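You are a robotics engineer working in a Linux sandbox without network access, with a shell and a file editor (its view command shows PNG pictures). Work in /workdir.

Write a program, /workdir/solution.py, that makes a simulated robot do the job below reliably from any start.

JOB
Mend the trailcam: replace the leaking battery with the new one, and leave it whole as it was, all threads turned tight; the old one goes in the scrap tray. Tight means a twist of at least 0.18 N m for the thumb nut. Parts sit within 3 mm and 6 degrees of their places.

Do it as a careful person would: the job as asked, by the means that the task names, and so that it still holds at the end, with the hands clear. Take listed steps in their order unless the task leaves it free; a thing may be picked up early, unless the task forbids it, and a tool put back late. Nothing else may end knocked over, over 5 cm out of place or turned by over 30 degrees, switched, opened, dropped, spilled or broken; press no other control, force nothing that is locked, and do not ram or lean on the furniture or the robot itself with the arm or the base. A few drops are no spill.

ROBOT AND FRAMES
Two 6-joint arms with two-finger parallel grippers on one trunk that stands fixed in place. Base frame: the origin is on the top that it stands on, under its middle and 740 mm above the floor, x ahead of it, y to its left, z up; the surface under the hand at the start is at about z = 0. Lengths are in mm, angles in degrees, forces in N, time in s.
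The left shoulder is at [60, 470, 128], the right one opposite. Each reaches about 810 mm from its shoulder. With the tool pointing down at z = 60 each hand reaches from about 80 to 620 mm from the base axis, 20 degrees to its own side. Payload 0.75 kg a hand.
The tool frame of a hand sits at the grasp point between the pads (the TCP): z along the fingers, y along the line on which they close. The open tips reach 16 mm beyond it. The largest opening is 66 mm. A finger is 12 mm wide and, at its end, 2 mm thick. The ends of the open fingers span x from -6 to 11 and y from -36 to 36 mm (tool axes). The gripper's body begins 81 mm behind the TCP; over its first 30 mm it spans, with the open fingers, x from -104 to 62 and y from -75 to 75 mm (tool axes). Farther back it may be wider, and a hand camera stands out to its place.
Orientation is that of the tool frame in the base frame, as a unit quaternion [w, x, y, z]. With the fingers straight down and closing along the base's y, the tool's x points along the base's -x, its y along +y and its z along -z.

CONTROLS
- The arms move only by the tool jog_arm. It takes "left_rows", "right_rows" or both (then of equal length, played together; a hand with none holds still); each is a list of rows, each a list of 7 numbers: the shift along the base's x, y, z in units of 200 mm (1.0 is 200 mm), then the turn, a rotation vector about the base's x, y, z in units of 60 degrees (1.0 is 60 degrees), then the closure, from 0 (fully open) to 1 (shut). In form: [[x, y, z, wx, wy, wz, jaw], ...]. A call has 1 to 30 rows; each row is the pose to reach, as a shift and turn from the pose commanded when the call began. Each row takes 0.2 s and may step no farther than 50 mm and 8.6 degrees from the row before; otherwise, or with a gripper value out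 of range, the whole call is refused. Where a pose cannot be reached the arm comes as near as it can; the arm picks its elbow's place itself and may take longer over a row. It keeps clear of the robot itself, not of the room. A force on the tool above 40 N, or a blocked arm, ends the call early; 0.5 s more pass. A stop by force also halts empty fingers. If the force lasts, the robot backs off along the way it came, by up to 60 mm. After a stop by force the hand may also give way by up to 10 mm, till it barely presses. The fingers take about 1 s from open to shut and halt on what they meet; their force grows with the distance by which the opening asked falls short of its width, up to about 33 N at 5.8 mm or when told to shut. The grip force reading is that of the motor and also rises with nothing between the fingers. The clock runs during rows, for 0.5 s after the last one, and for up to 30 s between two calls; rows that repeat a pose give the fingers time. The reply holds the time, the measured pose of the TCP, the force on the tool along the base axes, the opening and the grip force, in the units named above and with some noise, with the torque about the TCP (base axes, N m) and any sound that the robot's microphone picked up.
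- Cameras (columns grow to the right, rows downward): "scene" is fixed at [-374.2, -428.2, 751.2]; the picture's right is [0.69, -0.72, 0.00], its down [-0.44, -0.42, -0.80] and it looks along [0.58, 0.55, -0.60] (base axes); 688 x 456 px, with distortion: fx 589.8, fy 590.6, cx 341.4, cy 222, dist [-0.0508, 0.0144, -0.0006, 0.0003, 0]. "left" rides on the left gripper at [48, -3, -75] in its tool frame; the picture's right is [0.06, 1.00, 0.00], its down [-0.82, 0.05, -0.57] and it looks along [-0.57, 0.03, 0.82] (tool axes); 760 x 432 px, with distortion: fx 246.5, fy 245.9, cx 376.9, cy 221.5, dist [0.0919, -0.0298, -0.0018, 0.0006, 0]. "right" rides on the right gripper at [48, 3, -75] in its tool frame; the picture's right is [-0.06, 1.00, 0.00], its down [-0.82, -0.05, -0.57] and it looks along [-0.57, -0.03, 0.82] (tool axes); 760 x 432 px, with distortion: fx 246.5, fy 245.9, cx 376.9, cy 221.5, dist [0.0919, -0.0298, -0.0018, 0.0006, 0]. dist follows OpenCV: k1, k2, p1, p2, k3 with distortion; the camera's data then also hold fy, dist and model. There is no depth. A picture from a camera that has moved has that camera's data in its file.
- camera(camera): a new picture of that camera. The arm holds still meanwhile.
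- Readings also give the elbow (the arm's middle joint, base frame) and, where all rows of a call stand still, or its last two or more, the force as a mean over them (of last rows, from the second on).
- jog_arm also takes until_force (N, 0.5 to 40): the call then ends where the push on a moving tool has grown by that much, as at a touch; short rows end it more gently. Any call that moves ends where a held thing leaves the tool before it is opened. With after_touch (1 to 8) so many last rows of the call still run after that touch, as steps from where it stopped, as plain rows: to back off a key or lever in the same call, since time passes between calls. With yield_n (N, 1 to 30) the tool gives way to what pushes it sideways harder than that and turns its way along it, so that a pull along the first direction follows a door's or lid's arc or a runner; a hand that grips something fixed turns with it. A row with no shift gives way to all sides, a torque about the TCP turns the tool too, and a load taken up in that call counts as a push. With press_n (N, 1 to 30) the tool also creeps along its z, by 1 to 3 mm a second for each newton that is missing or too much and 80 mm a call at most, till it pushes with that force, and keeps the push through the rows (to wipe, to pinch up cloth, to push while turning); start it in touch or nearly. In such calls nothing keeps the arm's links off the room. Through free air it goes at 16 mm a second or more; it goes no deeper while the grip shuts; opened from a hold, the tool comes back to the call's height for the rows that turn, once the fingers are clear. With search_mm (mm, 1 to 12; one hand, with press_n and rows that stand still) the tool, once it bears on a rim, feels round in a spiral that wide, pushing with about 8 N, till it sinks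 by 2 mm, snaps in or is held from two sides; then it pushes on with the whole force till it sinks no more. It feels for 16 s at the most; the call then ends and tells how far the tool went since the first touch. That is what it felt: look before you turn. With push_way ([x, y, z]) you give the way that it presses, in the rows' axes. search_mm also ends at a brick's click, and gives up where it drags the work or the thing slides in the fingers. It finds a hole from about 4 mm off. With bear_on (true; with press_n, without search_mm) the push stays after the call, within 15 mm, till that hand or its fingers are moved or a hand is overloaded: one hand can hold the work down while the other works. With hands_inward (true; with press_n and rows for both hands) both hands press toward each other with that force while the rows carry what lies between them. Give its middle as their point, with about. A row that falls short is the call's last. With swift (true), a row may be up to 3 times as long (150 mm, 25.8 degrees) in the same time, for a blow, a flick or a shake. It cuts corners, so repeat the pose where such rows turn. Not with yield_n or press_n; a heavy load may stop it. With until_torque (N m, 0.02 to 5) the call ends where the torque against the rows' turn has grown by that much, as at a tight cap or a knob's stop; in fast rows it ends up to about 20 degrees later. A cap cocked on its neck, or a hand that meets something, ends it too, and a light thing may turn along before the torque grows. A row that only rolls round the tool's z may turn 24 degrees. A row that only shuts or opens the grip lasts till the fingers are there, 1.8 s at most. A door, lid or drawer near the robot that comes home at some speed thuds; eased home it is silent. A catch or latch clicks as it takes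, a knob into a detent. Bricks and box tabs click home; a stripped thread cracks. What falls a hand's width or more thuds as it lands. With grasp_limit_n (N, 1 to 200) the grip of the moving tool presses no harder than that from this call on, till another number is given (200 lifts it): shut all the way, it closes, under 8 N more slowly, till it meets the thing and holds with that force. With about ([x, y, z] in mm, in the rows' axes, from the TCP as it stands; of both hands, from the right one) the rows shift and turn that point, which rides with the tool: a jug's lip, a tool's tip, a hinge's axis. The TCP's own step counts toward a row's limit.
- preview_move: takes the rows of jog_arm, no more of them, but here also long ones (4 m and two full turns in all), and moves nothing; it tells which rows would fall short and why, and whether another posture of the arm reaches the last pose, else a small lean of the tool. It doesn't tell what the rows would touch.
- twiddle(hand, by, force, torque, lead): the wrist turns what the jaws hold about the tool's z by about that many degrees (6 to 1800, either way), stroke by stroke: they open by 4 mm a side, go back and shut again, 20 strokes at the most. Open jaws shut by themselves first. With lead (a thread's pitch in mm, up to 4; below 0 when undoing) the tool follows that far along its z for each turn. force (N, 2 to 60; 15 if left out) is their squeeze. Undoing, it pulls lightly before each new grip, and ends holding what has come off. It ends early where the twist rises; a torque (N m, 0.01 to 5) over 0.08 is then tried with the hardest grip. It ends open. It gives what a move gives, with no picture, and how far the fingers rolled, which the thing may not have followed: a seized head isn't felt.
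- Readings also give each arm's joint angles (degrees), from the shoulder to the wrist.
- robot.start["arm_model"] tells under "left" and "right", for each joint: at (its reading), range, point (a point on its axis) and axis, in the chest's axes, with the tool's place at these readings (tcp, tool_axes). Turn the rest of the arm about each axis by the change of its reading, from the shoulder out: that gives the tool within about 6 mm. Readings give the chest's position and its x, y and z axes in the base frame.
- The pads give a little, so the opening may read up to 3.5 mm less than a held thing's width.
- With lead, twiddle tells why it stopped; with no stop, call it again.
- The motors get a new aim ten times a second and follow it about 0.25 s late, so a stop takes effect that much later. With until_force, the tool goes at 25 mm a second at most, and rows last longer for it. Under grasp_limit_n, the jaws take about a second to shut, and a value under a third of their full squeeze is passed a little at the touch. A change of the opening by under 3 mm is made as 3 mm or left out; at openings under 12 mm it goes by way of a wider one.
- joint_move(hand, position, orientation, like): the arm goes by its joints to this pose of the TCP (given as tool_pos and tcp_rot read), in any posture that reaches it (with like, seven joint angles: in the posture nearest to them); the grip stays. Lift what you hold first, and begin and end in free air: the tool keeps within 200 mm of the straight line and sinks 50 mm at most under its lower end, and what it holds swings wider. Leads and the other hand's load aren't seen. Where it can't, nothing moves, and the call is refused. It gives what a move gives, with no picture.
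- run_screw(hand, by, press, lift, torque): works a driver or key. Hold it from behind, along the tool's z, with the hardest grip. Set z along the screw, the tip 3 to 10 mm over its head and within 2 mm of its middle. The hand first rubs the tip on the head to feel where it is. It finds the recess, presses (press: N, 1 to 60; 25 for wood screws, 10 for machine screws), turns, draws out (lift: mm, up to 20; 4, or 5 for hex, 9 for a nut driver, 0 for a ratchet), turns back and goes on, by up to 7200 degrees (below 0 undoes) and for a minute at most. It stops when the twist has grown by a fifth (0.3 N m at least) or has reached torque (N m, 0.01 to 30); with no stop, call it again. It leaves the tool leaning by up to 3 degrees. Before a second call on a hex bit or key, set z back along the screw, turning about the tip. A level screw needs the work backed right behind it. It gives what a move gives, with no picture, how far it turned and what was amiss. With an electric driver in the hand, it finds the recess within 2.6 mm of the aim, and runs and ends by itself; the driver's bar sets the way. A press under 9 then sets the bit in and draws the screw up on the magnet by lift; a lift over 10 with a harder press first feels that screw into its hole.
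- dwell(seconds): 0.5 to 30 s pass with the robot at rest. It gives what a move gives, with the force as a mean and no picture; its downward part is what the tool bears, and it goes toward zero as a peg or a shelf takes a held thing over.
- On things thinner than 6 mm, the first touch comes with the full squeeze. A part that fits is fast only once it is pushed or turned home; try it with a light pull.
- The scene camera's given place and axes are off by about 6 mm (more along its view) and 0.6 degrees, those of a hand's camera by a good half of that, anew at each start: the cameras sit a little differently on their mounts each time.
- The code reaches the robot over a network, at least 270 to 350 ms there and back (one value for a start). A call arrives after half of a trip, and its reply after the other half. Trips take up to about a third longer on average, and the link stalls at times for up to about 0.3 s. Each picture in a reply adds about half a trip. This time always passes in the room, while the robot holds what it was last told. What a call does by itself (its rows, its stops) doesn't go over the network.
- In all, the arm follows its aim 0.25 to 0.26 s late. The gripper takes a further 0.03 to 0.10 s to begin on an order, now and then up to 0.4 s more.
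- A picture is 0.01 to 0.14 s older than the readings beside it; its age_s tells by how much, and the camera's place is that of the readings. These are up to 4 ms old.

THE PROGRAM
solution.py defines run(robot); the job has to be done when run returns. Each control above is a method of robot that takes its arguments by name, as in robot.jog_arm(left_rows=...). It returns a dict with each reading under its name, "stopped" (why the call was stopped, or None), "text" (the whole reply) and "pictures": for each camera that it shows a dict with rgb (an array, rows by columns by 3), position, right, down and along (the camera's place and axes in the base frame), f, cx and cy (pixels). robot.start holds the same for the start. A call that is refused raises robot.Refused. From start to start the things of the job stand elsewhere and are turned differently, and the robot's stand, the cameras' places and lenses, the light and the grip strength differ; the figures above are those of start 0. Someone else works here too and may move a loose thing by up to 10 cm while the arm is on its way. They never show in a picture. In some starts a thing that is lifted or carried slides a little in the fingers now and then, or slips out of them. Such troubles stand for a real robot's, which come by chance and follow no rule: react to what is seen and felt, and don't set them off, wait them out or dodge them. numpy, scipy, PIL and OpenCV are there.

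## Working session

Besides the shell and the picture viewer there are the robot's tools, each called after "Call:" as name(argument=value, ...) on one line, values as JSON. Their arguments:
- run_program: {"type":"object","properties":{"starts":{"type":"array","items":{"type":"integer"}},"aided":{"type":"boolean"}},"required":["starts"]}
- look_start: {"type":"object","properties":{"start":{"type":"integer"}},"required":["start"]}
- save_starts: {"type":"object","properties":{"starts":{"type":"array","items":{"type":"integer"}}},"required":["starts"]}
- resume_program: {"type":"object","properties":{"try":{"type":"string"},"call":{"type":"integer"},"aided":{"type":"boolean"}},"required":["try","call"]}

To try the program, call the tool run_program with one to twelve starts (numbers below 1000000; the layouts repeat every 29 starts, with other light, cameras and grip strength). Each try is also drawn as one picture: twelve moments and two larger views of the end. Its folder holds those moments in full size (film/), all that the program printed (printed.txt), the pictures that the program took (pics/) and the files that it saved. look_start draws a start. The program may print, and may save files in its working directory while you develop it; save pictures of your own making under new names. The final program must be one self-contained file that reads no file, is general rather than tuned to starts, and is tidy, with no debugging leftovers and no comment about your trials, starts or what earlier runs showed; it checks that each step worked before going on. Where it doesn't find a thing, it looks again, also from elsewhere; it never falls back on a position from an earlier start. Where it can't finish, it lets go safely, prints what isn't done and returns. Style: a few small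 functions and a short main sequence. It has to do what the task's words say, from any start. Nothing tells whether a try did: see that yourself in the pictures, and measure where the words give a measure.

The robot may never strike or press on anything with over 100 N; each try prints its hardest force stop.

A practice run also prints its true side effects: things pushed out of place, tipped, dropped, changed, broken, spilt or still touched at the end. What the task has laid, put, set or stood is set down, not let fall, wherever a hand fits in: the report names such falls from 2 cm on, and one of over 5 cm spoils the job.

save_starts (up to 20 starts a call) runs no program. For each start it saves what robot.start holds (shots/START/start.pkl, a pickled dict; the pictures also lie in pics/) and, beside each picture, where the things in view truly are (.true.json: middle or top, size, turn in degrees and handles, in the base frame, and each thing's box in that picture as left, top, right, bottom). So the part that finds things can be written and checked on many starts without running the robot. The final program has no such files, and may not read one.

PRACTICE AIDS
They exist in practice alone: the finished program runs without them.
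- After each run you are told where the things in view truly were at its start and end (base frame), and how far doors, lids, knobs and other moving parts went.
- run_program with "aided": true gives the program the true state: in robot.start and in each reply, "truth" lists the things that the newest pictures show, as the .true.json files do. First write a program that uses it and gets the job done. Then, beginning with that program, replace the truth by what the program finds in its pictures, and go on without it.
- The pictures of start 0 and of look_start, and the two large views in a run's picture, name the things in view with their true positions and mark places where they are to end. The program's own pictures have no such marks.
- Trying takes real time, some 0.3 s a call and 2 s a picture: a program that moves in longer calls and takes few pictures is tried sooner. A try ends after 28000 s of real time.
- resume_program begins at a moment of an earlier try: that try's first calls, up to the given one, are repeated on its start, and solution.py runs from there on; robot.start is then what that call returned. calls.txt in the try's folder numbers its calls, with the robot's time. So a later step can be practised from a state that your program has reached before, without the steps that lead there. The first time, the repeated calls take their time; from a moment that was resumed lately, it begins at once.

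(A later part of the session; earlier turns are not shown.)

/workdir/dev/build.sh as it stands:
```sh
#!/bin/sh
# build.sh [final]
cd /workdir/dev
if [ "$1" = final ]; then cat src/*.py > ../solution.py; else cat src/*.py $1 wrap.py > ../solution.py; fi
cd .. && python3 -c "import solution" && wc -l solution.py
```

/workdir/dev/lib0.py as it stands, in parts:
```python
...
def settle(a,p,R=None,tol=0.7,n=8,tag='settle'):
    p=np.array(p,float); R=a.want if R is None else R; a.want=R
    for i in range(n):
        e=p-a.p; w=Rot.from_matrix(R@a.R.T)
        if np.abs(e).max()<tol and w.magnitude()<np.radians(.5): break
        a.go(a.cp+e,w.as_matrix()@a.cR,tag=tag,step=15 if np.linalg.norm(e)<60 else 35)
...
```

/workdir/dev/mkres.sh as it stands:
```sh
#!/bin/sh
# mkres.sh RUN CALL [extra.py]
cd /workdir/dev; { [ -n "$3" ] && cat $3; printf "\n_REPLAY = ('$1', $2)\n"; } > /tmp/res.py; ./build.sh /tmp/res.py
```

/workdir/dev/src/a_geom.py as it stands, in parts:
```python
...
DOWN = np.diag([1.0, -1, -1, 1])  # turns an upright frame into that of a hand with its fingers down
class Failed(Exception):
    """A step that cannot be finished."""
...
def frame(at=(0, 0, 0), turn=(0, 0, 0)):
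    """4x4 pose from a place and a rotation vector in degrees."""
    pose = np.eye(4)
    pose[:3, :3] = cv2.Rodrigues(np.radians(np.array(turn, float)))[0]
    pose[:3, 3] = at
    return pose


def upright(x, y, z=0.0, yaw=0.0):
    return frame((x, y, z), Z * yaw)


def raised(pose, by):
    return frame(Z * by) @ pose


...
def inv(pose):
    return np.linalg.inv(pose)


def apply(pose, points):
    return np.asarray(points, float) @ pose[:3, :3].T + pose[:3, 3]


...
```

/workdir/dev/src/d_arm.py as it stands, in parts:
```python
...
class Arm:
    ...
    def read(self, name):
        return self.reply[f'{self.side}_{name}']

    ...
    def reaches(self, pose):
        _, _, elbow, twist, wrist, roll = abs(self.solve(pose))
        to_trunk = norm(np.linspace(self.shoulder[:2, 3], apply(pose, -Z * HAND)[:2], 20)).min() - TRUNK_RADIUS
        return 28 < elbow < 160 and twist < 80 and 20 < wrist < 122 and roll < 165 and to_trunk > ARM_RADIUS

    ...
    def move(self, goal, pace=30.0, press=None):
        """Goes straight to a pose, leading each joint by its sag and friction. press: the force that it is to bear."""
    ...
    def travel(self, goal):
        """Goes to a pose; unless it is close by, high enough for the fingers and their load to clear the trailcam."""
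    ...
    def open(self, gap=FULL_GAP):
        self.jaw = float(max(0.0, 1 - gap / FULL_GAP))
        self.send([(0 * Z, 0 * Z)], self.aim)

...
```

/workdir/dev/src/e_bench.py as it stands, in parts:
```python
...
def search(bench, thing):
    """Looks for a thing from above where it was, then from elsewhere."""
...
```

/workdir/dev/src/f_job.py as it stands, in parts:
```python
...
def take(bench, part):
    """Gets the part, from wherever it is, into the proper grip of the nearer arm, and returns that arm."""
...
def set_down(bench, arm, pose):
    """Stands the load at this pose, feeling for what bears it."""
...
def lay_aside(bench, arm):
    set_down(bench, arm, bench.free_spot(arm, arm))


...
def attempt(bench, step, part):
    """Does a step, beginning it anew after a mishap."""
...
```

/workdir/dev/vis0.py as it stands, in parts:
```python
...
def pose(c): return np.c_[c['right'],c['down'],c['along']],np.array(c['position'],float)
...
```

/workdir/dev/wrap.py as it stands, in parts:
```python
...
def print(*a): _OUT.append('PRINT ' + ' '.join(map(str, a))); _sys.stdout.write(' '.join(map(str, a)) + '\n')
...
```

```bash
cd /workdir/runs; grep -n "# make_room\|# feel\|PRINT\|# hover\|# check_hold\|# survey\|# lower" 054_start195/out.txt | cut -c1-200 | head -70
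```

```text
172:      # survey left [140.  70.   0.] yaw 90.0 z [0. 0. 1.] [ 3.9   3.11  5.15  0.72  0.38  0.65 -0.1  -0.85 -0.28 -1.75  1.11 -0.06  1.4  -0.25 -0.36 -0.1  -0.18 -0.  ]
174:      # hover left contact bar (25,) None grip None
187:      # hover left cover (25,) [269.1  27.    0.6] yaw 92.4 z [0. 0. 1.] grip [269.1  27.   35.6] yaw 92.4 z [ 0.  0. -1.]
213:      # check_hold cover [-0.29 -0.08  1.53] [-0.06  0.18 -0.53]
230:      # check_hold cover [-0.17  0.02  1.79] [-0.11 -0.09 -0.4 ]
243:      # lower left 2.5
249:      # make_room contact bar 25 True
263:      # hover left contact bar (25,) [312.5  60.2   0.1] yaw 91.8 z [0. 0. 1.] grip [312.5  60.2  24.1] yaw 91.8 z [ 0.  0. -1.]
283:      # lower left 3.5
286:      # feel_table contact bar 3.5
303:      # check_hold contact bar [ 0.5   0.07 -0.5 ] [-0.06 -0.66  0.12]
314:      # check_hold contact bar [0.73 0.15 0.2 ] [-0.06 -1.39  0.17]
338:      # lower left 3.0
358:      # lower left 2.2
361:      # feel contact bar rise 0
375:      # hover left cover (25,) [252.8 -36.6   0.4] yaw 119.9 z [0. 0. 1.] grip [252.8 -36.6  35.4] yaw 119.9 z [ 0.  0. -1.]
407:      # check_hold cover [-0.25 -0.01  1.62] [-0.1   0.04  0.1 ]
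424:      # check_hold cover [-0.34 -0.    1.59] [-0.07  0.02  0.1 ]
464:      # lower left 2.5
476:      # lower left 2.6
502:      # lower left 2.4
514:      # lower left 2.5
532:      # lower left 2.5
544:      # lower left 2.4
559:      # check_hold cover [-0.09 -0.01  1.6 ] [-0.02 -0.79  0.01]
619:      # lower left 2.5
643:      # lower left 2.5
657:      # lower left 2.3
675:      # lower left 2.4
699:      # lower left 6.4
727:      # lower left 2.7
739:      # lower left 2.3
753:      # lower left 2.3
767:      # lower left 6.2
793:      # lower left 6.2
819:      # lower left 6.2
835:      # lower left 2.0
855:      # lower left 2.0
858:      # feel cover rise 1.9525765771900012
859:PRINT fit cover: it does not sit in its place
892:      # check_hold cover [-0.11 -0.03  0.19] [-0.09 -0.34 -0.05]
924:      # lower left 2.2
946:      # lower left 2.1
949:      # feel cover rise 2.1020140622692054
950:PRINT fit cover: it does not sit in its place
979:      # check_hold cover [  1.41  -0.03 -13.58] [ 0.01 -1.4  -0.13]
980:PRINT fit cover: it has shifted in the fingers
996:      # check_hold cover [  1.33  -0.11 -13.97] [ 0.09 -0.94 -0.3 ]
1009:      # lower left 2.1
1024:      # hover left cover (25,) [271.   17.2   0.4] yaw 89.6 z [0. 0. 1.] grip [271.   17.2  35.4] yaw 89.6 z [ 0.  0. -1.]
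1050:      # check_hold cover [ 0.42 -0.04 -1.95] [ 0.13 -0.71 -0.19]
1065:      # check_hold cover [ 0.36  0.05 -1.72] [ 0.11 -1.08 -0.06]
1095:      # lower left 2.4
1121:      # lower left 2.2
1141:      # lower left 2.3
1144:      # feel cover rise 2.2669543323984556
1145:PRINT fit cover: it does not sit in its place
1176:      # check_hold cover [ 1.54 -0.03 -0.7 ] [-0.04 -0.44  0.04]
1206:      # lower left 2.3
1218:      # lower left 2.2
1240:      # lower left 2.1
1243:      # feel cover rise 2.113619581404322
1244:PRINT fit cover: it does not sit in its place
1245:PRINT Traceback (most recent call last):
```

```bash
cd /workdir/dev; cat > x_leaf.py <<'EOF'


def _shove(bench, part, along, gap):
    leaf = upright(488 - 3.7, 403 - 1.9, 0, -81) @ upright(along, -96.5)  # x along the foot, y into the leaflet
    arm = take(bench, part)
    first = leaf @ upright(0, -part.width / 2 - 60, 0, 180)
    set_down(bench, arm, first)
    behind = leaf @ upright(0, -part.width / 2 - 60 - part.grip_width / 2 - 14, part.height + 12, 90) @ DOWN
    if not arm.reaches(behind):
        behind = behind @ frame(turn=Z * 180)
    print('shove', arm.reaches(behind), behind[:3, 0])
    arm.open(34)
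    arm.travel(raised(behind, 30))
    arm.settle(raised(behind, 12))
    arm.move(behind, 3)
    arm.move(frame(leaf[:3, 1] * (60 - gap + 7)) @ behind, 3, 0)
    arm.move(raised(behind, 30), 6, 0)
    arm.open()
    search(bench, part)
    print(part.name, 'gap', (-apply(inv(leaf), part.pose[:3, 3])[1] - part.width / 2).round(1))


def scrap(bench, cell):
    _shove(bench, bench.cover, -70, 10)
    attempt(bench, lambda b, p: set_down(b, take(b, p), upright(150, 680, 0, 30)), bench.cover)
    for gap in (16, 8):
        _shove(bench, bench.bar, -70, gap)
        attempt(bench, lambda b, p: lay_aside(b, take(b, p)), bench.bar)
    raise Failed('the test is over')
EOF
./mkres.sh 053_start173 268 x_leaf.py
```

```text
1567 solution.py
```

Call:
resume_program(try="053_start173", call=268)

```text
start 173: the program ran to its end; ended at 1338 s after 339 calls; force stops 1, the hardest at 40 N; side effects: none; picture: runs/055_start173/film.png
truly, at the start (base frame, mm): new battery middle [165.0, -163.0, 25.0], turned -155.0 degrees; top cover middle [190.0, 120.0, 145.0], turned -90.0 degrees; thumb nut middle [190.0, 176.0, 174.0], turned -90.0 degrees; thumb nut middle [190.0, 64.0, 174.0], turned -90.0 degrees; cam scrap top [138.0, 281.0, 4.0], turned -62.0 degrees; leaflet middle [488.0, 403.0, 133.0], turned -81.0 degrees; scrap tray middle [138.0, 281.0, 13.0], turned -62.0 degrees; mug middle [548.0, -393.0, 48.0], turned -60.0 degrees
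truly, at the end (base frame, mm): battery middle [190.0, 150.0, 122.0], turned -90.0 degrees; battery middle [190.0, 90.0, 122.0], turned -90.0 degrees; new battery middle [165.0, -163.0, 25.0], turned -155.0 degrees; contact bar middle [301.0, 453.0, 6.0], turned -89.0 degrees; top cover middle [143.0, 680.0, 20.0], turned -149.0 degrees; thumb nut middle [286.0, 311.0, 9.0], turned 10.0 degrees; thumb nut middle [344.0, 132.0, 9.0], turned 25.0 degrees; leaking battery middle [190.0, 120.0, 122.0], turned -90.0 degrees; cam scrap top [138.0, 281.0, 4.0], turned -62.0 degrees; leaflet middle [490.0, 404.0, 133.0], turned -81.0 degrees; scrap tray middle [138.0, 281.0, 13.0], turned -62.0 degrees; mug middle [548.0, -393.0, 48.0], turned -60.0 degrees
remove contact bar: stopped in row 1 (left hand): the force on the tool passed its limit at 40 N (the readings are from after the stop); the commanded pose is now the measured one
shove True [-0.99 -0.16  0.  ]
cover gap 15.5
shove True [-0.99 -0.16  0.  ]
contact bar gap 19.5
shove True [-0.99 -0.16  0.  ]
contact bar gap 13.3
Stopped, as the test is over. Not done: scrap leaking battery, fit new battery, fit contact bar, fit cover, fit thumb nut, fit thumb nut
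```

```bash
cd /workdir/runs; awk '/^268 /{f=1} f' 055_start173/out.txt | grep -n "# make_room\|# feel\|PRINT\|# hover\|# check_hold\|# survey\|# lower\|rake/move" | cut -c1-200 | head -70; awk '/^268 /{f=1} f' 055_start173/out.txt | grep -v "#" | python3 -c "
import sys,re
for l in sys.stdin:
    m=re.search(r'F=\[(.*?)\]',l)
    if m and max(abs(float(x)) for x in m[1].split(','))>11: print(l[:170].rstrip())"
```

```text
17:      # hover left cover (25,) [288.7 451.1   0.1] yaw 89.9 z [0. 0. 1.] grip [288.7 451.1  35.1] yaw 89.9 z [ 0.  0. -1.]
43:      # check_hold cover [-1.32 -0.32  2.06] [-0.48 -0.86  0.  ]
54:      # check_hold cover [-1.54 -0.45  1.98] [-0.7  -0.88 -0.01]
73:      # lower left 2.4
79:PRINT shove True [-0.99 -0.16  0.  ]
122:PRINT cover gap 15.5
124:      # hover left cover (25,) None grip None
125:      # make_room cover 25 False
252:      # survey right [186.3 118.1   0. ] yaw 88.8 z [0. 0. 1.] [-10.82  -2.36   2.82  -0.16  -0.01  -1.69  -0.2   -0.11   0.03   2.23   1.79  -0.31   0.44   0.05  -0.17   0.09  -0.    -0.01]
254:      # hover right cover (25,) None grip None
255:      # make_room cover 25 False
272:      # hover left cover (-30,) [339.  449.2   0.3] yaw 98.6 z [0. 0. 1.] grip [339.  449.2  35.3] yaw 98.6 z [ 0.  0. -1.]
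298:      # check_hold cover [-1.26 -0.23  3.17] [-0.27 -0.81  0.08]
315:      # check_hold cover [-1.24 -0.25  3.29] [-0.49 -0.93  0.1 ]
328:      # lower left 6.9
348:      # hover left contact bar (25,) [ 53.7 196.8  -0.1] yaw 90.2 z [0. 0. 1.] grip [ 53.7 196.8  23.9] yaw 90.2 z [ 0.  0. -1.]
374:      # lower left 0.2
377:      # feel_table contact bar 0.2
394:      # check_hold contact bar [-0.26 -0.05 -0.51] [-0.04  0.19 -0.06]
406:      # check_hold contact bar [-0.97 -0.09 -0.72] [-0.03 -0.15  0.05]
423:      # lower left 2.7
429:PRINT shove True [-0.99 -0.16  0.  ]
478:PRINT contact bar gap 19.5
480:      # hover left contact bar (25,) None grip None
481:      # make_room contact bar 25 False
488:      # hover right contact bar (25,) None grip None
489:      # make_room contact bar 25 False
504:      # hover left contact bar (-30,) [351.3 452.1   0.1] yaw 98.9 z [0. 0. 1.] grip [351.3 452.1  24.1] yaw 98.9 z [ 0.  0. -1.]
526:      # lower left 4.1
529:      # feel_table contact bar 4.1
552:      # check_hold contact bar [-0.27 -0.18 -0.05] [ 0.09 -0.79  0.18]
563:      # check_hold contact bar [-0.74 -0.19 -0.16] [ 0.08 -1.06  0.19]
578:      # lower left 3.0
592:      # hover left contact bar (25,) [305.3 451.2   0.1] yaw 89.9 z [0. 0. 1.] grip [305.3 451.2  24.1] yaw 89.9 z [ 0.  0. -1.]
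618:      # lower left 3.3
621:      # feel_table contact bar 3.3
642:      # check_hold contact bar [-0.49 -0.16 -1.13] [-0.07 -0.54  0.16]
649:      # check_hold contact bar [-0.67 -0.14 -2.37] [-0.07 -1.12  0.16]
664:      # lower left 3.0
670:PRINT shove True [-0.99 -0.16  0.  ]
717:PRINT contact bar gap 13.3
719:      # hover left contact bar (25,) None grip None
720:      # make_room contact bar 25 False
727:      # hover right contact bar (25,) None grip None
728:      # make_room contact bar 25 False
743:      # hover left contact bar (-30,) [358.2 453.4   0.1] yaw 98.9 z [0. 0. 1.] grip [358.2 453.4  24.1] yaw 98.9 z [ 0.  0. -1.]
765:      # lower left 4.4
768:      # feel_table contact bar 4.4
787:      # check_hold contact bar [-0.25 -0.15 -1.16] [ 0.17 -0.88  0.11]
798:      # check_hold contact bar [-0.25 -0.1  -2.52] [ 0.17 -1.64  0.12]
813:      # lower left 2.9
819:PRINT Stopped, as the test is over. Not done: scrap leaking battery, fit new battery, fit contact bar, fit cover, fit thumb nut, fit thumb nut
295 scrap/set_down/lower/move t=655.6 l p=[289.5, 447.9, 31.3] j7=-81.8 F=[-4.5, 0.0, 12.9] Tz=0.1 gap=51.1/33.2 {'stops so far': '1, the hardest at 40 N'}
341 find_trailcam/calibrate/look_at/travel/move t=767.0 r p=[121.5, 52.5, 222.9] j7=84.4 F=[-2.5, -19.6, -8.7] Tz=0.02 gap=65.9/0.1 {'stops so far': '1, the hardest at 40
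343 find_trailcam/calibrate/look_at/travel/move t=771.4 r p=[145.9, 38.4, 213.8] j7=26.8 F=[3.7, 22.1, 8.1] Tz=0.0 gap=65.9/0.1 {'stops so far': '1, the hardest at 40 N'}
345 find_trailcam/calibrate/look_at/travel/move t=775.9 r p=[198.1, 54.0, 219.2] j7=-28.6 F=[3.9, 19.3, 8.1] Tz=0.02 gap=65.9/0.1 {'stops so far': '1, the hardest at 40 N
347 find_trailcam/calibrate/look_at/travel/move t=780.3 r p=[222.2, 33.5, 215.6] j7=-86.7 F=[4.8, 14.3, 4.8] Tz=-0.02 gap=65.9/0.0 {'stops so far': '1, the hardest at 40
352 pick_up/use/withdraw/travel/move t=789.0 r p=[180.8, -43.9, 323.1] j7=-144.0 F=[5.1, 16.6, 13.5] Tz=0.02 gap=65.9/0.0 {'stops so far': '1, the hardest at 40 N'}
380 scrap/set_down/lower/move t=856.4 l p=[144.8, 677.9, 30.7] j7=139.4 F=[0.9, 0.4, 12.0] Tz=0.01 gap=51.1/32.8 {'stops so far': '1, the hardest at 40 N'}
514 take/pick_up/feel_table/lower/move t=1139.1 l p=[301.6, 454.9, 16.4] j7=-91.8 F=[-5.1, -0.9, 14.4] Tz=0.0 gap=32.8/0.2 {'stops so far': '1, the hardest at 40 N'}
533 scrap/set_down/lower/move t=1174.8 l p=[305.6, 450.0, 24.9] j7=-83.0 F=[-2.3, 0.3, 13.1] Tz=0.02 gap=13.0/32.9 {'stops so far': '1, the hardest at 40 N'}
601 scrap/lay_aside/set_down/lower/move t=1323.4 l p=[301.0, 454.9, 25.0] j7=-94.2 F=[-2.6, -0.9, 12.3] Tz=0.02 gap=13.0/33.7 {'stops so far': '1, the hardest at 40 N'}
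```

```bash
cd /workdir/dev; ./build.sh final; awk 'length>120' ../solution.py | wc -l; grep -c "dbg\|_spy\|truth" ../solution.py; cp ../solution.py old/final_056.py; python3 -m pyflakes ../solution.py 2>&1 | head
```

```text
1445 solution.py
0
0
python3.13: No module named pyflakes
```

Call:
run_program(starts=[206,207,208,209,210,211,212,213,214,215,216,217])

```text
start 206: the program ran to its end; ended at 1603 s after 763 calls; force stops 0; side effects: none; picture: runs/056_start206/film.png
truly, at the start (base frame, mm): new battery middle [277.0, 123.0, 25.0], turned -124.0 degrees; top cover middle [140.0, 70.0, 145.0], turned -90.0 degrees; thumb nut middle [140.0, 126.0, 174.0], turned -90.0 degrees; thumb nut middle [140.0, 14.0, 174.0], turned -90.0 degrees; cam scrap top [39.0, 262.0, 4.0], turned -111.0 degrees; leaflet middle [364.0, 393.0, 133.0], turned -75.0 degrees; mug middle [498.0, -443.0, 48.0], turned -60.0 degrees; scrap tray middle [39.0, 262.0, 13.0], turned -111.0 degrees
truly, at the end (base frame, mm): top cover middle [140.0, 70.0, 145.0], turned -90.0 degrees; thumb nut middle [140.0, 126.0, 174.0], turned 41.0 degrees; thumb nut middle [140.0, 14.0, 174.0], turned 121.0 degrees; leaking battery middle [38.0, 262.0, 29.0], turned -93.0 degrees; cam scrap top [39.0, 262.0, 4.0], turned -111.0 degrees; leaflet middle [364.0, 393.0, 133.0], turned -75.0 degrees; mug middle [498.0, -443.0, 48.0], turned -60.0 degrees; scrap tray middle [39.0, 262.0, 13.0], turned -111.0 degrees
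fit thumb nut: it did not catch its thread
The trailcam is mended.

start 207: the program ran to its end; ended at 1451 s after 708 calls; force stops 0; side effects: none; picture: runs/056_start207/film.png
truly, at the start (base frame, mm): new battery middle [290.0, 237.0, 25.0], turned -164.0 degrees; top cover middle [240.0, 70.0, 145.0], turned -90.0 degrees; thumb nut middle [240.0, 126.0, 174.0], turned -90.0 degrees; thumb nut middle [240.0, 14.0, 174.0], turned -90.0 degrees; cam scrap top [101.0, 249.0, 4.0], turned -108.0 degrees; leaflet middle [513.0, 471.0, 133.0], turned -91.0 degrees; scrap tray middle [101.0, 249.0, 13.0], turned -108.0 degrees; mug middle [598.0, -443.0, 48.0], turned -60.0 degrees
truly, at the end (base frame, mm): top cover middle [240.0, 71.0, 145.0], turned -90.0 degrees; thumb nut middle [240.0, 126.0, 174.0], turned 111.0 degrees; thumb nut middle [240.0, 14.0, 174.0], turned 135.0 degrees; leaking battery middle [101.0, 249.0, 29.0], turned -87.0 degrees; cam scrap top [101.0, 249.0, 4.0], turned -108.0 degrees; leaflet middle [513.0, 471.0, 133.0], turned -91.0 degrees; scrap tray middle [101.0, 249.0, 13.0], turned -108.0 degrees; mug middle [598.0, -443.0, 48.0], turned -60.0 degrees
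The trailcam is mended.

start 208: the program ran to its end; ended at 1553 s after 727 calls; force stops 0; side effects: none; picture: runs/056_start208/film.png
truly, at the start (base frame, mm): new battery middle [117.0, 34.0, 25.0], turned -137.0 degrees; top cover middle [290.0, 120.0, 145.0], turned -90.0 degrees; thumb nut middle [290.0, 176.0, 174.0], turned -90.0 degrees; thumb nut middle [290.0, 64.0, 174.0], turned -90.0 degrees; cam scrap top [185.0, 271.0, 4.0], turned 14.0 degrees; scrap tray middle [185.0, 271.0, 13.0], turned 14.0 degrees; leaflet middle [663.0, 423.0, 133.0], turned -89.0 degrees
truly, at the end (base frame, mm): top cover middle [291.0, 121.0, 145.0], turned -90.0 degrees; thumb nut middle [290.0, 176.0, 174.0], turned 107.0 degrees; thumb nut middle [290.0, 64.0, 174.0], turned 132.0 degrees; leaking battery middle [187.0, 271.0, 29.0], turned -56.0 degrees; cam scrap top [186.0, 270.0, 4.0], turned 14.0 degrees; scrap tray middle [186.0, 270.0, 13.0], turned 14.0 degrees
The trailcam is mended.

start 209: the program ran to its end; ended at 1677 s after 803 calls; force stops 0; side effects: none; picture: runs/056_start209/film.png
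truly, at the start (base frame, mm): new battery middle [316.0, -9.0, 25.0], turned 40.0 degrees; top cover middle [240.0, 70.0, 145.0], turned -90.0 degrees; thumb nut middle [240.0, 126.0, 174.0], turned -90.0 degrees; thumb nut middle [240.0, 14.0, 174.0], turned -90.0 degrees; cam scrap top [307.0, 236.0, 4.0], turned -80.0 degrees; scrap tray middle [307.0, 236.0, 13.0], turned -80.0 degrees; mug middle [598.0, -443.0, 48.0], turned -60.0 degrees
truly, at the end (base frame, mm): top cover middle [240.0, 70.0, 145.0], turned -89.0 degrees; thumb nut middle [240.0, 126.0, 174.0], turned 120.0 degrees; thumb nut middle [240.0, 14.0, 174.0], turned 110.0 degrees; leaking battery middle [307.0, 237.0, 29.0], turned -45.0 degrees; cam scrap top [307.0, 236.0, 4.0], turned -80.0 degrees; leaflet middle [539.0, 476.0, 133.0], turned -92.0 degrees; scrap tray middle [307.0, 236.0, 13.0], turned -80.0 degrees; mug middle [598.0, -443.0, 48.0], turned -60.0 degrees
fit new battery: it has been moved
The trailcam is mended.

start 210: the program ran to its end; ended at 1354 s after 644 calls; force stops 0; side effects: none; picture: runs/056_start210/film.png
truly, at the start (base frame, mm): new battery middle [313.0, 68.0, 25.0], turned -49.0 degrees; top cover middle [190.0, 120.0, 145.0], turned -90.0 degrees; thumb nut middle [190.0, 176.0, 174.0], turned -90.0 degrees; thumb nut middle [190.0, 64.0, 174.0], turned -90.0 degrees; cam scrap top [122.0, 307.0, 4.0], turned -161.0 degrees; mug middle [548.0, -393.0, 48.0], turned -60.0 degrees; leaflet middle [524.0, 431.0, 133.0], turned -81.0 degrees; scrap tray middle [122.0, 307.0, 13.0], turned -161.0 degrees
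truly, at the end (base frame, mm): top cover middle [189.0, 121.0, 145.0], turned -90.0 degrees; thumb nut middle [190.0, 176.0, 174.0], turned 128.0 degrees; thumb nut middle [190.0, 64.0, 174.0], turned 124.0 degrees; leaking battery middle [120.0, 306.0, 29.0], turned -61.0 degrees; cam scrap top [122.0, 306.0, 4.0], turned -161.0 degrees; leaflet middle [524.0, 431.0, 133.0], turned -81.0 degrees; scrap tray middle [122.0, 306.0, 13.0], turned -161.0 degrees; mug middle [548.0, -393.0, 48.0], turned -60.0 degrees
The trailcam is mended.

start 211: the program ran to its end; ended at 1563 s after 738 calls; force stops 0; side effects: none; picture: runs/056_start211/film.png
truly, at the start (base frame, mm): new battery middle [143.0, -161.0, 25.0], turned -46.0 degrees; top cover middle [140.0, 70.0, 145.0], turned -90.0 degrees; thumb nut middle [140.0, 126.0, 174.0], turned -90.0 degrees; thumb nut middle [140.0, 14.0, 174.0], turned -90.0 degrees; leaflet middle [434.0, 401.0, 133.0], turned -91.0 degrees; mug middle [498.0, -443.0, 48.0], turned -60.0 degrees; scrap tray middle [83.0, 251.0, 13.0], turned 7.0 degrees
truly, at the end (base frame, mm): top cover middle [140.0, 71.0, 145.0], turned -90.0 degrees; thumb nut middle [140.0, 126.0, 174.0], turned 127.0 degrees; thumb nut middle [140.0, 14.0, 174.0], turned 109.0 degrees; leaking battery middle [82.0, 249.0, 29.0], turned -83.0 degrees; leaflet middle [434.0, 401.0, 133.0], turned -91.0 degrees; mug middle [498.0, -443.0, 48.0], turned -60.0 degrees; scrap tray middle [83.0, 251.0, 13.0], turned 7.0 degrees
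The trailcam is mended.

start 212: the program ran to its end; ended at 1657 s after 787 calls; force stops 0; side effects: none; picture: runs/056_start212/film.png
truly, at the start (base frame, mm): new battery middle [-2.0, -174.0, 25.0], turned -57.0 degrees; top cover middle [190.0, 20.0, 145.0], turned -90.0 degrees; thumb nut middle [190.0, 76.0, 174.0], turned -90.0 degrees; thumb nut middle [190.0, -36.0, 174.0], turned -90.0 degrees; cam scrap top [174.0, 284.0, 4.0], turned -78.0 degrees; scrap tray middle [174.0, 284.0, 13.0], turned -78.0 degrees; leaflet middle [474.0, 413.0, 133.0], turned -105.0 degrees
truly, at the end (base frame, mm): top cover middle [189.0, 21.0, 145.0], turned -90.0 degrees; thumb nut middle [190.0, 76.0, 174.0], turned 131.0 degrees; thumb nut middle [190.0, -36.0, 174.0], turned 132.0 degrees; leaking battery middle [175.0, 284.0, 29.0], turned -58.0 degrees; cam scrap top [174.0, 284.0, 4.0], turned -78.0 degrees; leaflet middle [474.0, 413.0, 133.0], turned -105.0 degrees; scrap tray middle [174.0, 284.0, 13.0], turned -78.0 degrees; mug middle [547.0, -493.0, 48.0], turned -60.0 degrees
The trailcam is mended.

start 213: the program ran to its end; ended at 1467 s after 712 calls; force stops 0; side effects: none; picture: runs/056_start213/film.png
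truly, at the start (base frame, mm): new battery middle [128.0, 62.0, 25.0], turned -74.0 degrees; top cover middle [290.0, 120.0, 145.0], turned -90.0 degrees; thumb nut middle [290.0, 176.0, 174.0], turned -90.0 degrees; thumb nut middle [290.0, 64.0, 174.0], turned -90.0 degrees; cam scrap top [257.0, 343.0, 4.0], turned -101.0 degrees; scrap tray middle [257.0, 343.0, 13.0], turned -101.0 degrees; leaflet middle [522.0, 446.0, 133.0], turned -102.0 degrees
truly, at the end (base frame, mm): top cover middle [289.0, 121.0, 145.0], turned -90.0 degrees; thumb nut middle [290.0, 176.0, 174.0], turned 135.0 degrees; thumb nut middle [290.0, 64.0, 174.0], turned 122.0 degrees; leaking battery middle [259.0, 344.0, 29.0], turned -29.0 degrees; cam scrap top [258.0, 342.0, 4.0], turned -101.0 degrees; scrap tray middle [258.0, 342.0, 13.0], turned -101.0 degrees; leaflet middle [522.0, 446.0, 133.0], turned -102.0 degrees
fit new battery: it has been moved
The trailcam is mended.

start 214: the program ran to its end; ended at 1471 s after 718 calls; force stops 0; side effects: none; picture: runs/056_start214/film.png
truly, at the start (base frame, mm): new battery middle [129.0, 106.0, 25.0], turned -96.0 degrees; top cover middle [290.0, 120.0, 145.0], turned -90.0 degrees; thumb nut middle [290.0, 176.0, 174.0], turned -90.0 degrees; thumb nut middle [290.0, 64.0, 174.0], turned -90.0 degrees; cam scrap top [215.0, 258.0, 4.0], turned 3.0 degrees; scrap tray middle [215.0, 258.0, 13.0], turned 3.0 degrees; leaflet middle [625.0, 394.0, 133.0], turned -83.0 degrees
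truly, at the end (base frame, mm): top cover middle [290.0, 121.0, 145.0], turned -90.0 degrees; thumb nut middle [290.0, 176.0, 174.0], turned 126.0 degrees; thumb nut middle [290.0, 64.0, 174.0], turned 119.0 degrees; leaking battery middle [215.0, 256.0, 29.0], turned -129.0 degrees; cam scrap top [215.0, 258.0, 4.0], turned 3.0 degrees; scrap tray middle [215.0, 258.0, 13.0], turned 3.0 degrees; leaflet middle [625.0, 394.0, 133.0], turned -83.0 degrees
fit contact bar: it has been moved
The trailcam is mended.

start 215: the program ran to its end; ended at 1479 s after 717 calls; force stops 0; side effects: none; picture: runs/056_start215/film.png
truly, at the start (base frame, mm): new battery middle [167.0, 245.0, 25.0], turned -82.0 degrees; top cover middle [240.0, 120.0, 145.0], turned -90.0 degrees; thumb nut middle [240.0, 176.0, 174.0], turned -90.0 degrees; thumb nut middle [240.0, 64.0, 174.0], turned -90.0 degrees; cam scrap top [76.0, 162.0, 4.0], turned 67.0 degrees; leaflet middle [568.0, 461.0, 133.0], turned -78.0 degrees; mug middle [598.0, -393.0, 48.0], turned -60.0 degrees
truly, at the end (base frame, mm): top cover middle [240.0, 121.0, 145.0], turned -90.0 degrees; thumb nut middle [240.0, 176.0, 174.0], turned 109.0 degrees; thumb nut middle [240.0, 64.0, 174.0], turned 132.0 degrees; leaking battery middle [77.0, 161.0, 29.0], turned -93.0 degrees; cam scrap top [76.0, 161.0, 4.0], turned 67.0 degrees; leaflet middle [568.0, 461.0, 133.0], turned -78.0 degrees; mug middle [598.0, -393.0, 48.0], turned -60.0 degrees
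fit new battery: it has been moved
The trailcam is mended.

start 216: the program ran to its end; ended at 1557 s after 745 calls; force stops 0; side effects: none; picture: runs/056_start216/film.png
truly, at the start (base frame, mm): new battery middle [242.0, 32.0, 25.0], turned 63.0 degrees; top cover middle [140.0, 70.0, 145.0], turned -90.0 degrees; thumb nut middle [140.0, 126.0, 174.0], turned -90.0 degrees; thumb nut middle [140.0, 14.0, 174.0], turned -90.0 degrees; cam scrap top [14.0, 304.0, 4.0], turned -98.0 degrees; leaflet middle [391.0, 383.0, 133.0], turned -96.0 degrees; mug middle [498.0, -443.0, 48.0], turned -60.0 degrees
truly, at the end (base frame, mm): top cover middle [140.0, 70.0, 145.0], turned -90.0 degrees; thumb nut middle [140.0, 126.0, 174.0], turned 117.0 degrees; thumb nut middle [140.0, 14.0, 174.0], turned 139.0 degrees; leaking battery middle [14.0, 306.0, 29.0], turned -108.0 degrees; cam scrap top [14.0, 304.0, 4.0], turned -98.0 degrees; leaflet middle [391.0, 383.0, 133.0], turned -96.0 degrees; mug middle [498.0, -443.0, 48.0], turned -60.0 degrees; scrap tray middle [14.0, 304.0, 13.0], turned -98.0 degrees
fit new battery: it has been moved
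The trailcam is mended.

start 217: the program ran to its end; ended at 1564 s after 728 calls; force stops 0; side effects: none; picture: runs/056_start217/film.png
truly, at the start (base frame, mm): new battery middle [271.0, 184.0, 25.0], turned -102.0 degrees; top cover middle [140.0, 70.0, 145.0], turned -90.0 degrees; thumb nut middle [140.0, 126.0, 174.0], turned -90.0 degrees; thumb nut middle [140.0, 14.0, 174.0], turned -90.0 degrees; leaflet middle [432.0, 361.0, 133.0], turned -92.0 degrees; mug middle [498.0, -443.0, 48.0], turned -60.0 degrees; scrap tray middle [177.0, 230.0, 13.0], turned 64.0 degrees
truly, at the end (base frame, mm): top cover middle [140.0, 71.0, 145.0], turned -90.0 degrees; thumb nut middle [140.0, 126.0, 174.0], turned 118.0 degrees; thumb nut middle [140.0, 14.0, 174.0], turned 50.0 degrees; leaking battery middle [177.0, 230.0, 29.0], turned -45.0 degrees; cam scrap top [177.0, 230.0, 4.0], turned 64.0 degrees; leaflet middle [432.0, 361.0, 133.0], turned -92.0 degrees; mug middle [498.0, -443.0, 48.0], turned -60.0 degrees; scrap tray middle [177.0, 230.0, 13.0], turned 64.0 degrees
The trailcam is mended.
```

```bash
cd /workdir/runs; python3 - <<'EOF'
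import glob,re
rows=[]
for f in sorted(glob.glob('*/out.txt')):
    t=open(f).read()
    if '# tighten' not in t or "T ('thumb nut'" not in t: continue
    lines=t.split('\n')
    tw=[l.split('tighten')[1].strip() for l in lines if '# tighten' in l]
    last={}
    for l in lines:
        m=re.search(r"T \('thumb nut', '\[(.*?)\]', (\S+),",l)
        if m:
            x,y,z=map(float,m[1].split(','))
            if 170<z<177: last[round(y/50)]=(z,float(m[2]))
    rows.append((f.split('/')[0],list(last.values()),tw))
print(len(rows))
for r in rows[-22:]: print(*r)
EOF
```

```text
40
022_start26 [(174.0, 131.0), (174.0, 117.0)] ['twist 0.30 friction 0.05', 'twist 0.34 friction 0.03']
022_start28 [(174.0, 131.0), (174.0, 130.0)] ['twist 0.35 friction 0.04', 'twist 0.29 friction 0.06']
023_start0 [(174.0, 132.0), (174.0, 118.0)] ['twist 0.32 friction 0.04', 'twist 0.32 friction 0.06']
023_start1 [(174.0, 121.0), (174.0, 111.0)] ['twist 0.32 friction 0.05', 'twist 0.30 friction 0.04']
023_start16 [(174.0, 122.0), (174.0, -34.0)] ['twist 0.34 friction 0.04', 'twist 0.29 friction 0.04', 'twist 0.33 friction 0.03']
023_start2 [(174.0, 129.0), (174.0, 113.0)] ['twist 0.29 friction 0.05', 'twist 0.29 friction 0.05']
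023_start22 [(174.0, 128.0), (174.0, 116.0)] ['twist 0.30 friction 0.04', 'twist 0.31 friction 0.04']
023_start23 [(174.0, 108.0), (174.0, 145.0)] ['twist 0.32 friction 0.04', 'twist 0.35 friction 0.03']
023_start24 [(174.0, 77.0), (174.0, 135.0)] ['twist 0.30 friction 0.05', 'twist 0.36 friction 0.04']
023_start25 [(176.0, 87.0), (176.0, -156.0)] ['twist 0.29 friction 0.05', 'twist 0.30 friction 0.06', 'twist 0.32 friction 0.04', 'twist 0.33 friction 0.04', 'twist 0.30 friction 0.00']
023_start3 [(174.0, 78.0), (174.0, 95.0)] ['twist 0.31 friction 0.06', 'twist 0.30 friction 0.04']
023_start4 [(174.0, 132.0), (174.0, 119.0)] ['twist 0.30 friction 0.04', 'twist 0.30 friction 0.04']
023_start5 [(174.0, 116.0), (174.0, 112.0)] ['twist 0.29 friction 0.07', 'twist 0.30 friction 0.06']
023_start7 [(174.0, 130.0), (174.0, 132.0)] ['twist 0.30 friction 0.04', 'twist 0.33 friction 0.06']
024_start1 [(174.0, 49.0), (174.0, -90.0)] ['twist 0.32 friction 0.04']
024_start25 [(174.0, 45.0), (174.0, -90.0)] ['twist 0.30 friction 0.04']
028_start110 [(174.0, 68.0), (174.0, 123.0)] ['twist 0.33 friction 0.03', 'twist 0.30 friction 0.05']
036_start116 [(174.0, 74.0), (174.0, 130.0)] ['twist 0.33 friction 0.05', 'twist 0.32 friction 0.04']
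040_start145 [(174.0, 114.0), (174.0, 116.0)] ['twist 0.32 friction 0.03', 'twist 0.31 friction 0.05']
040_start150 [(174.0, 124.0), (174.0, 115.0)] ['twist 0.33 friction 0.03', 'twist 0.31 friction 0.04']
043_start173 [(174.0, 130.0), (174.0, 135.0)] ['twist 0.29 friction 0.04', 'twist 0.30 friction 0.06']
043_start177 [(174.0, 117.0), (174.0, 118.0)] ['twist 0.32 friction 0.04', 'twist 0.33 friction 0.03']
```

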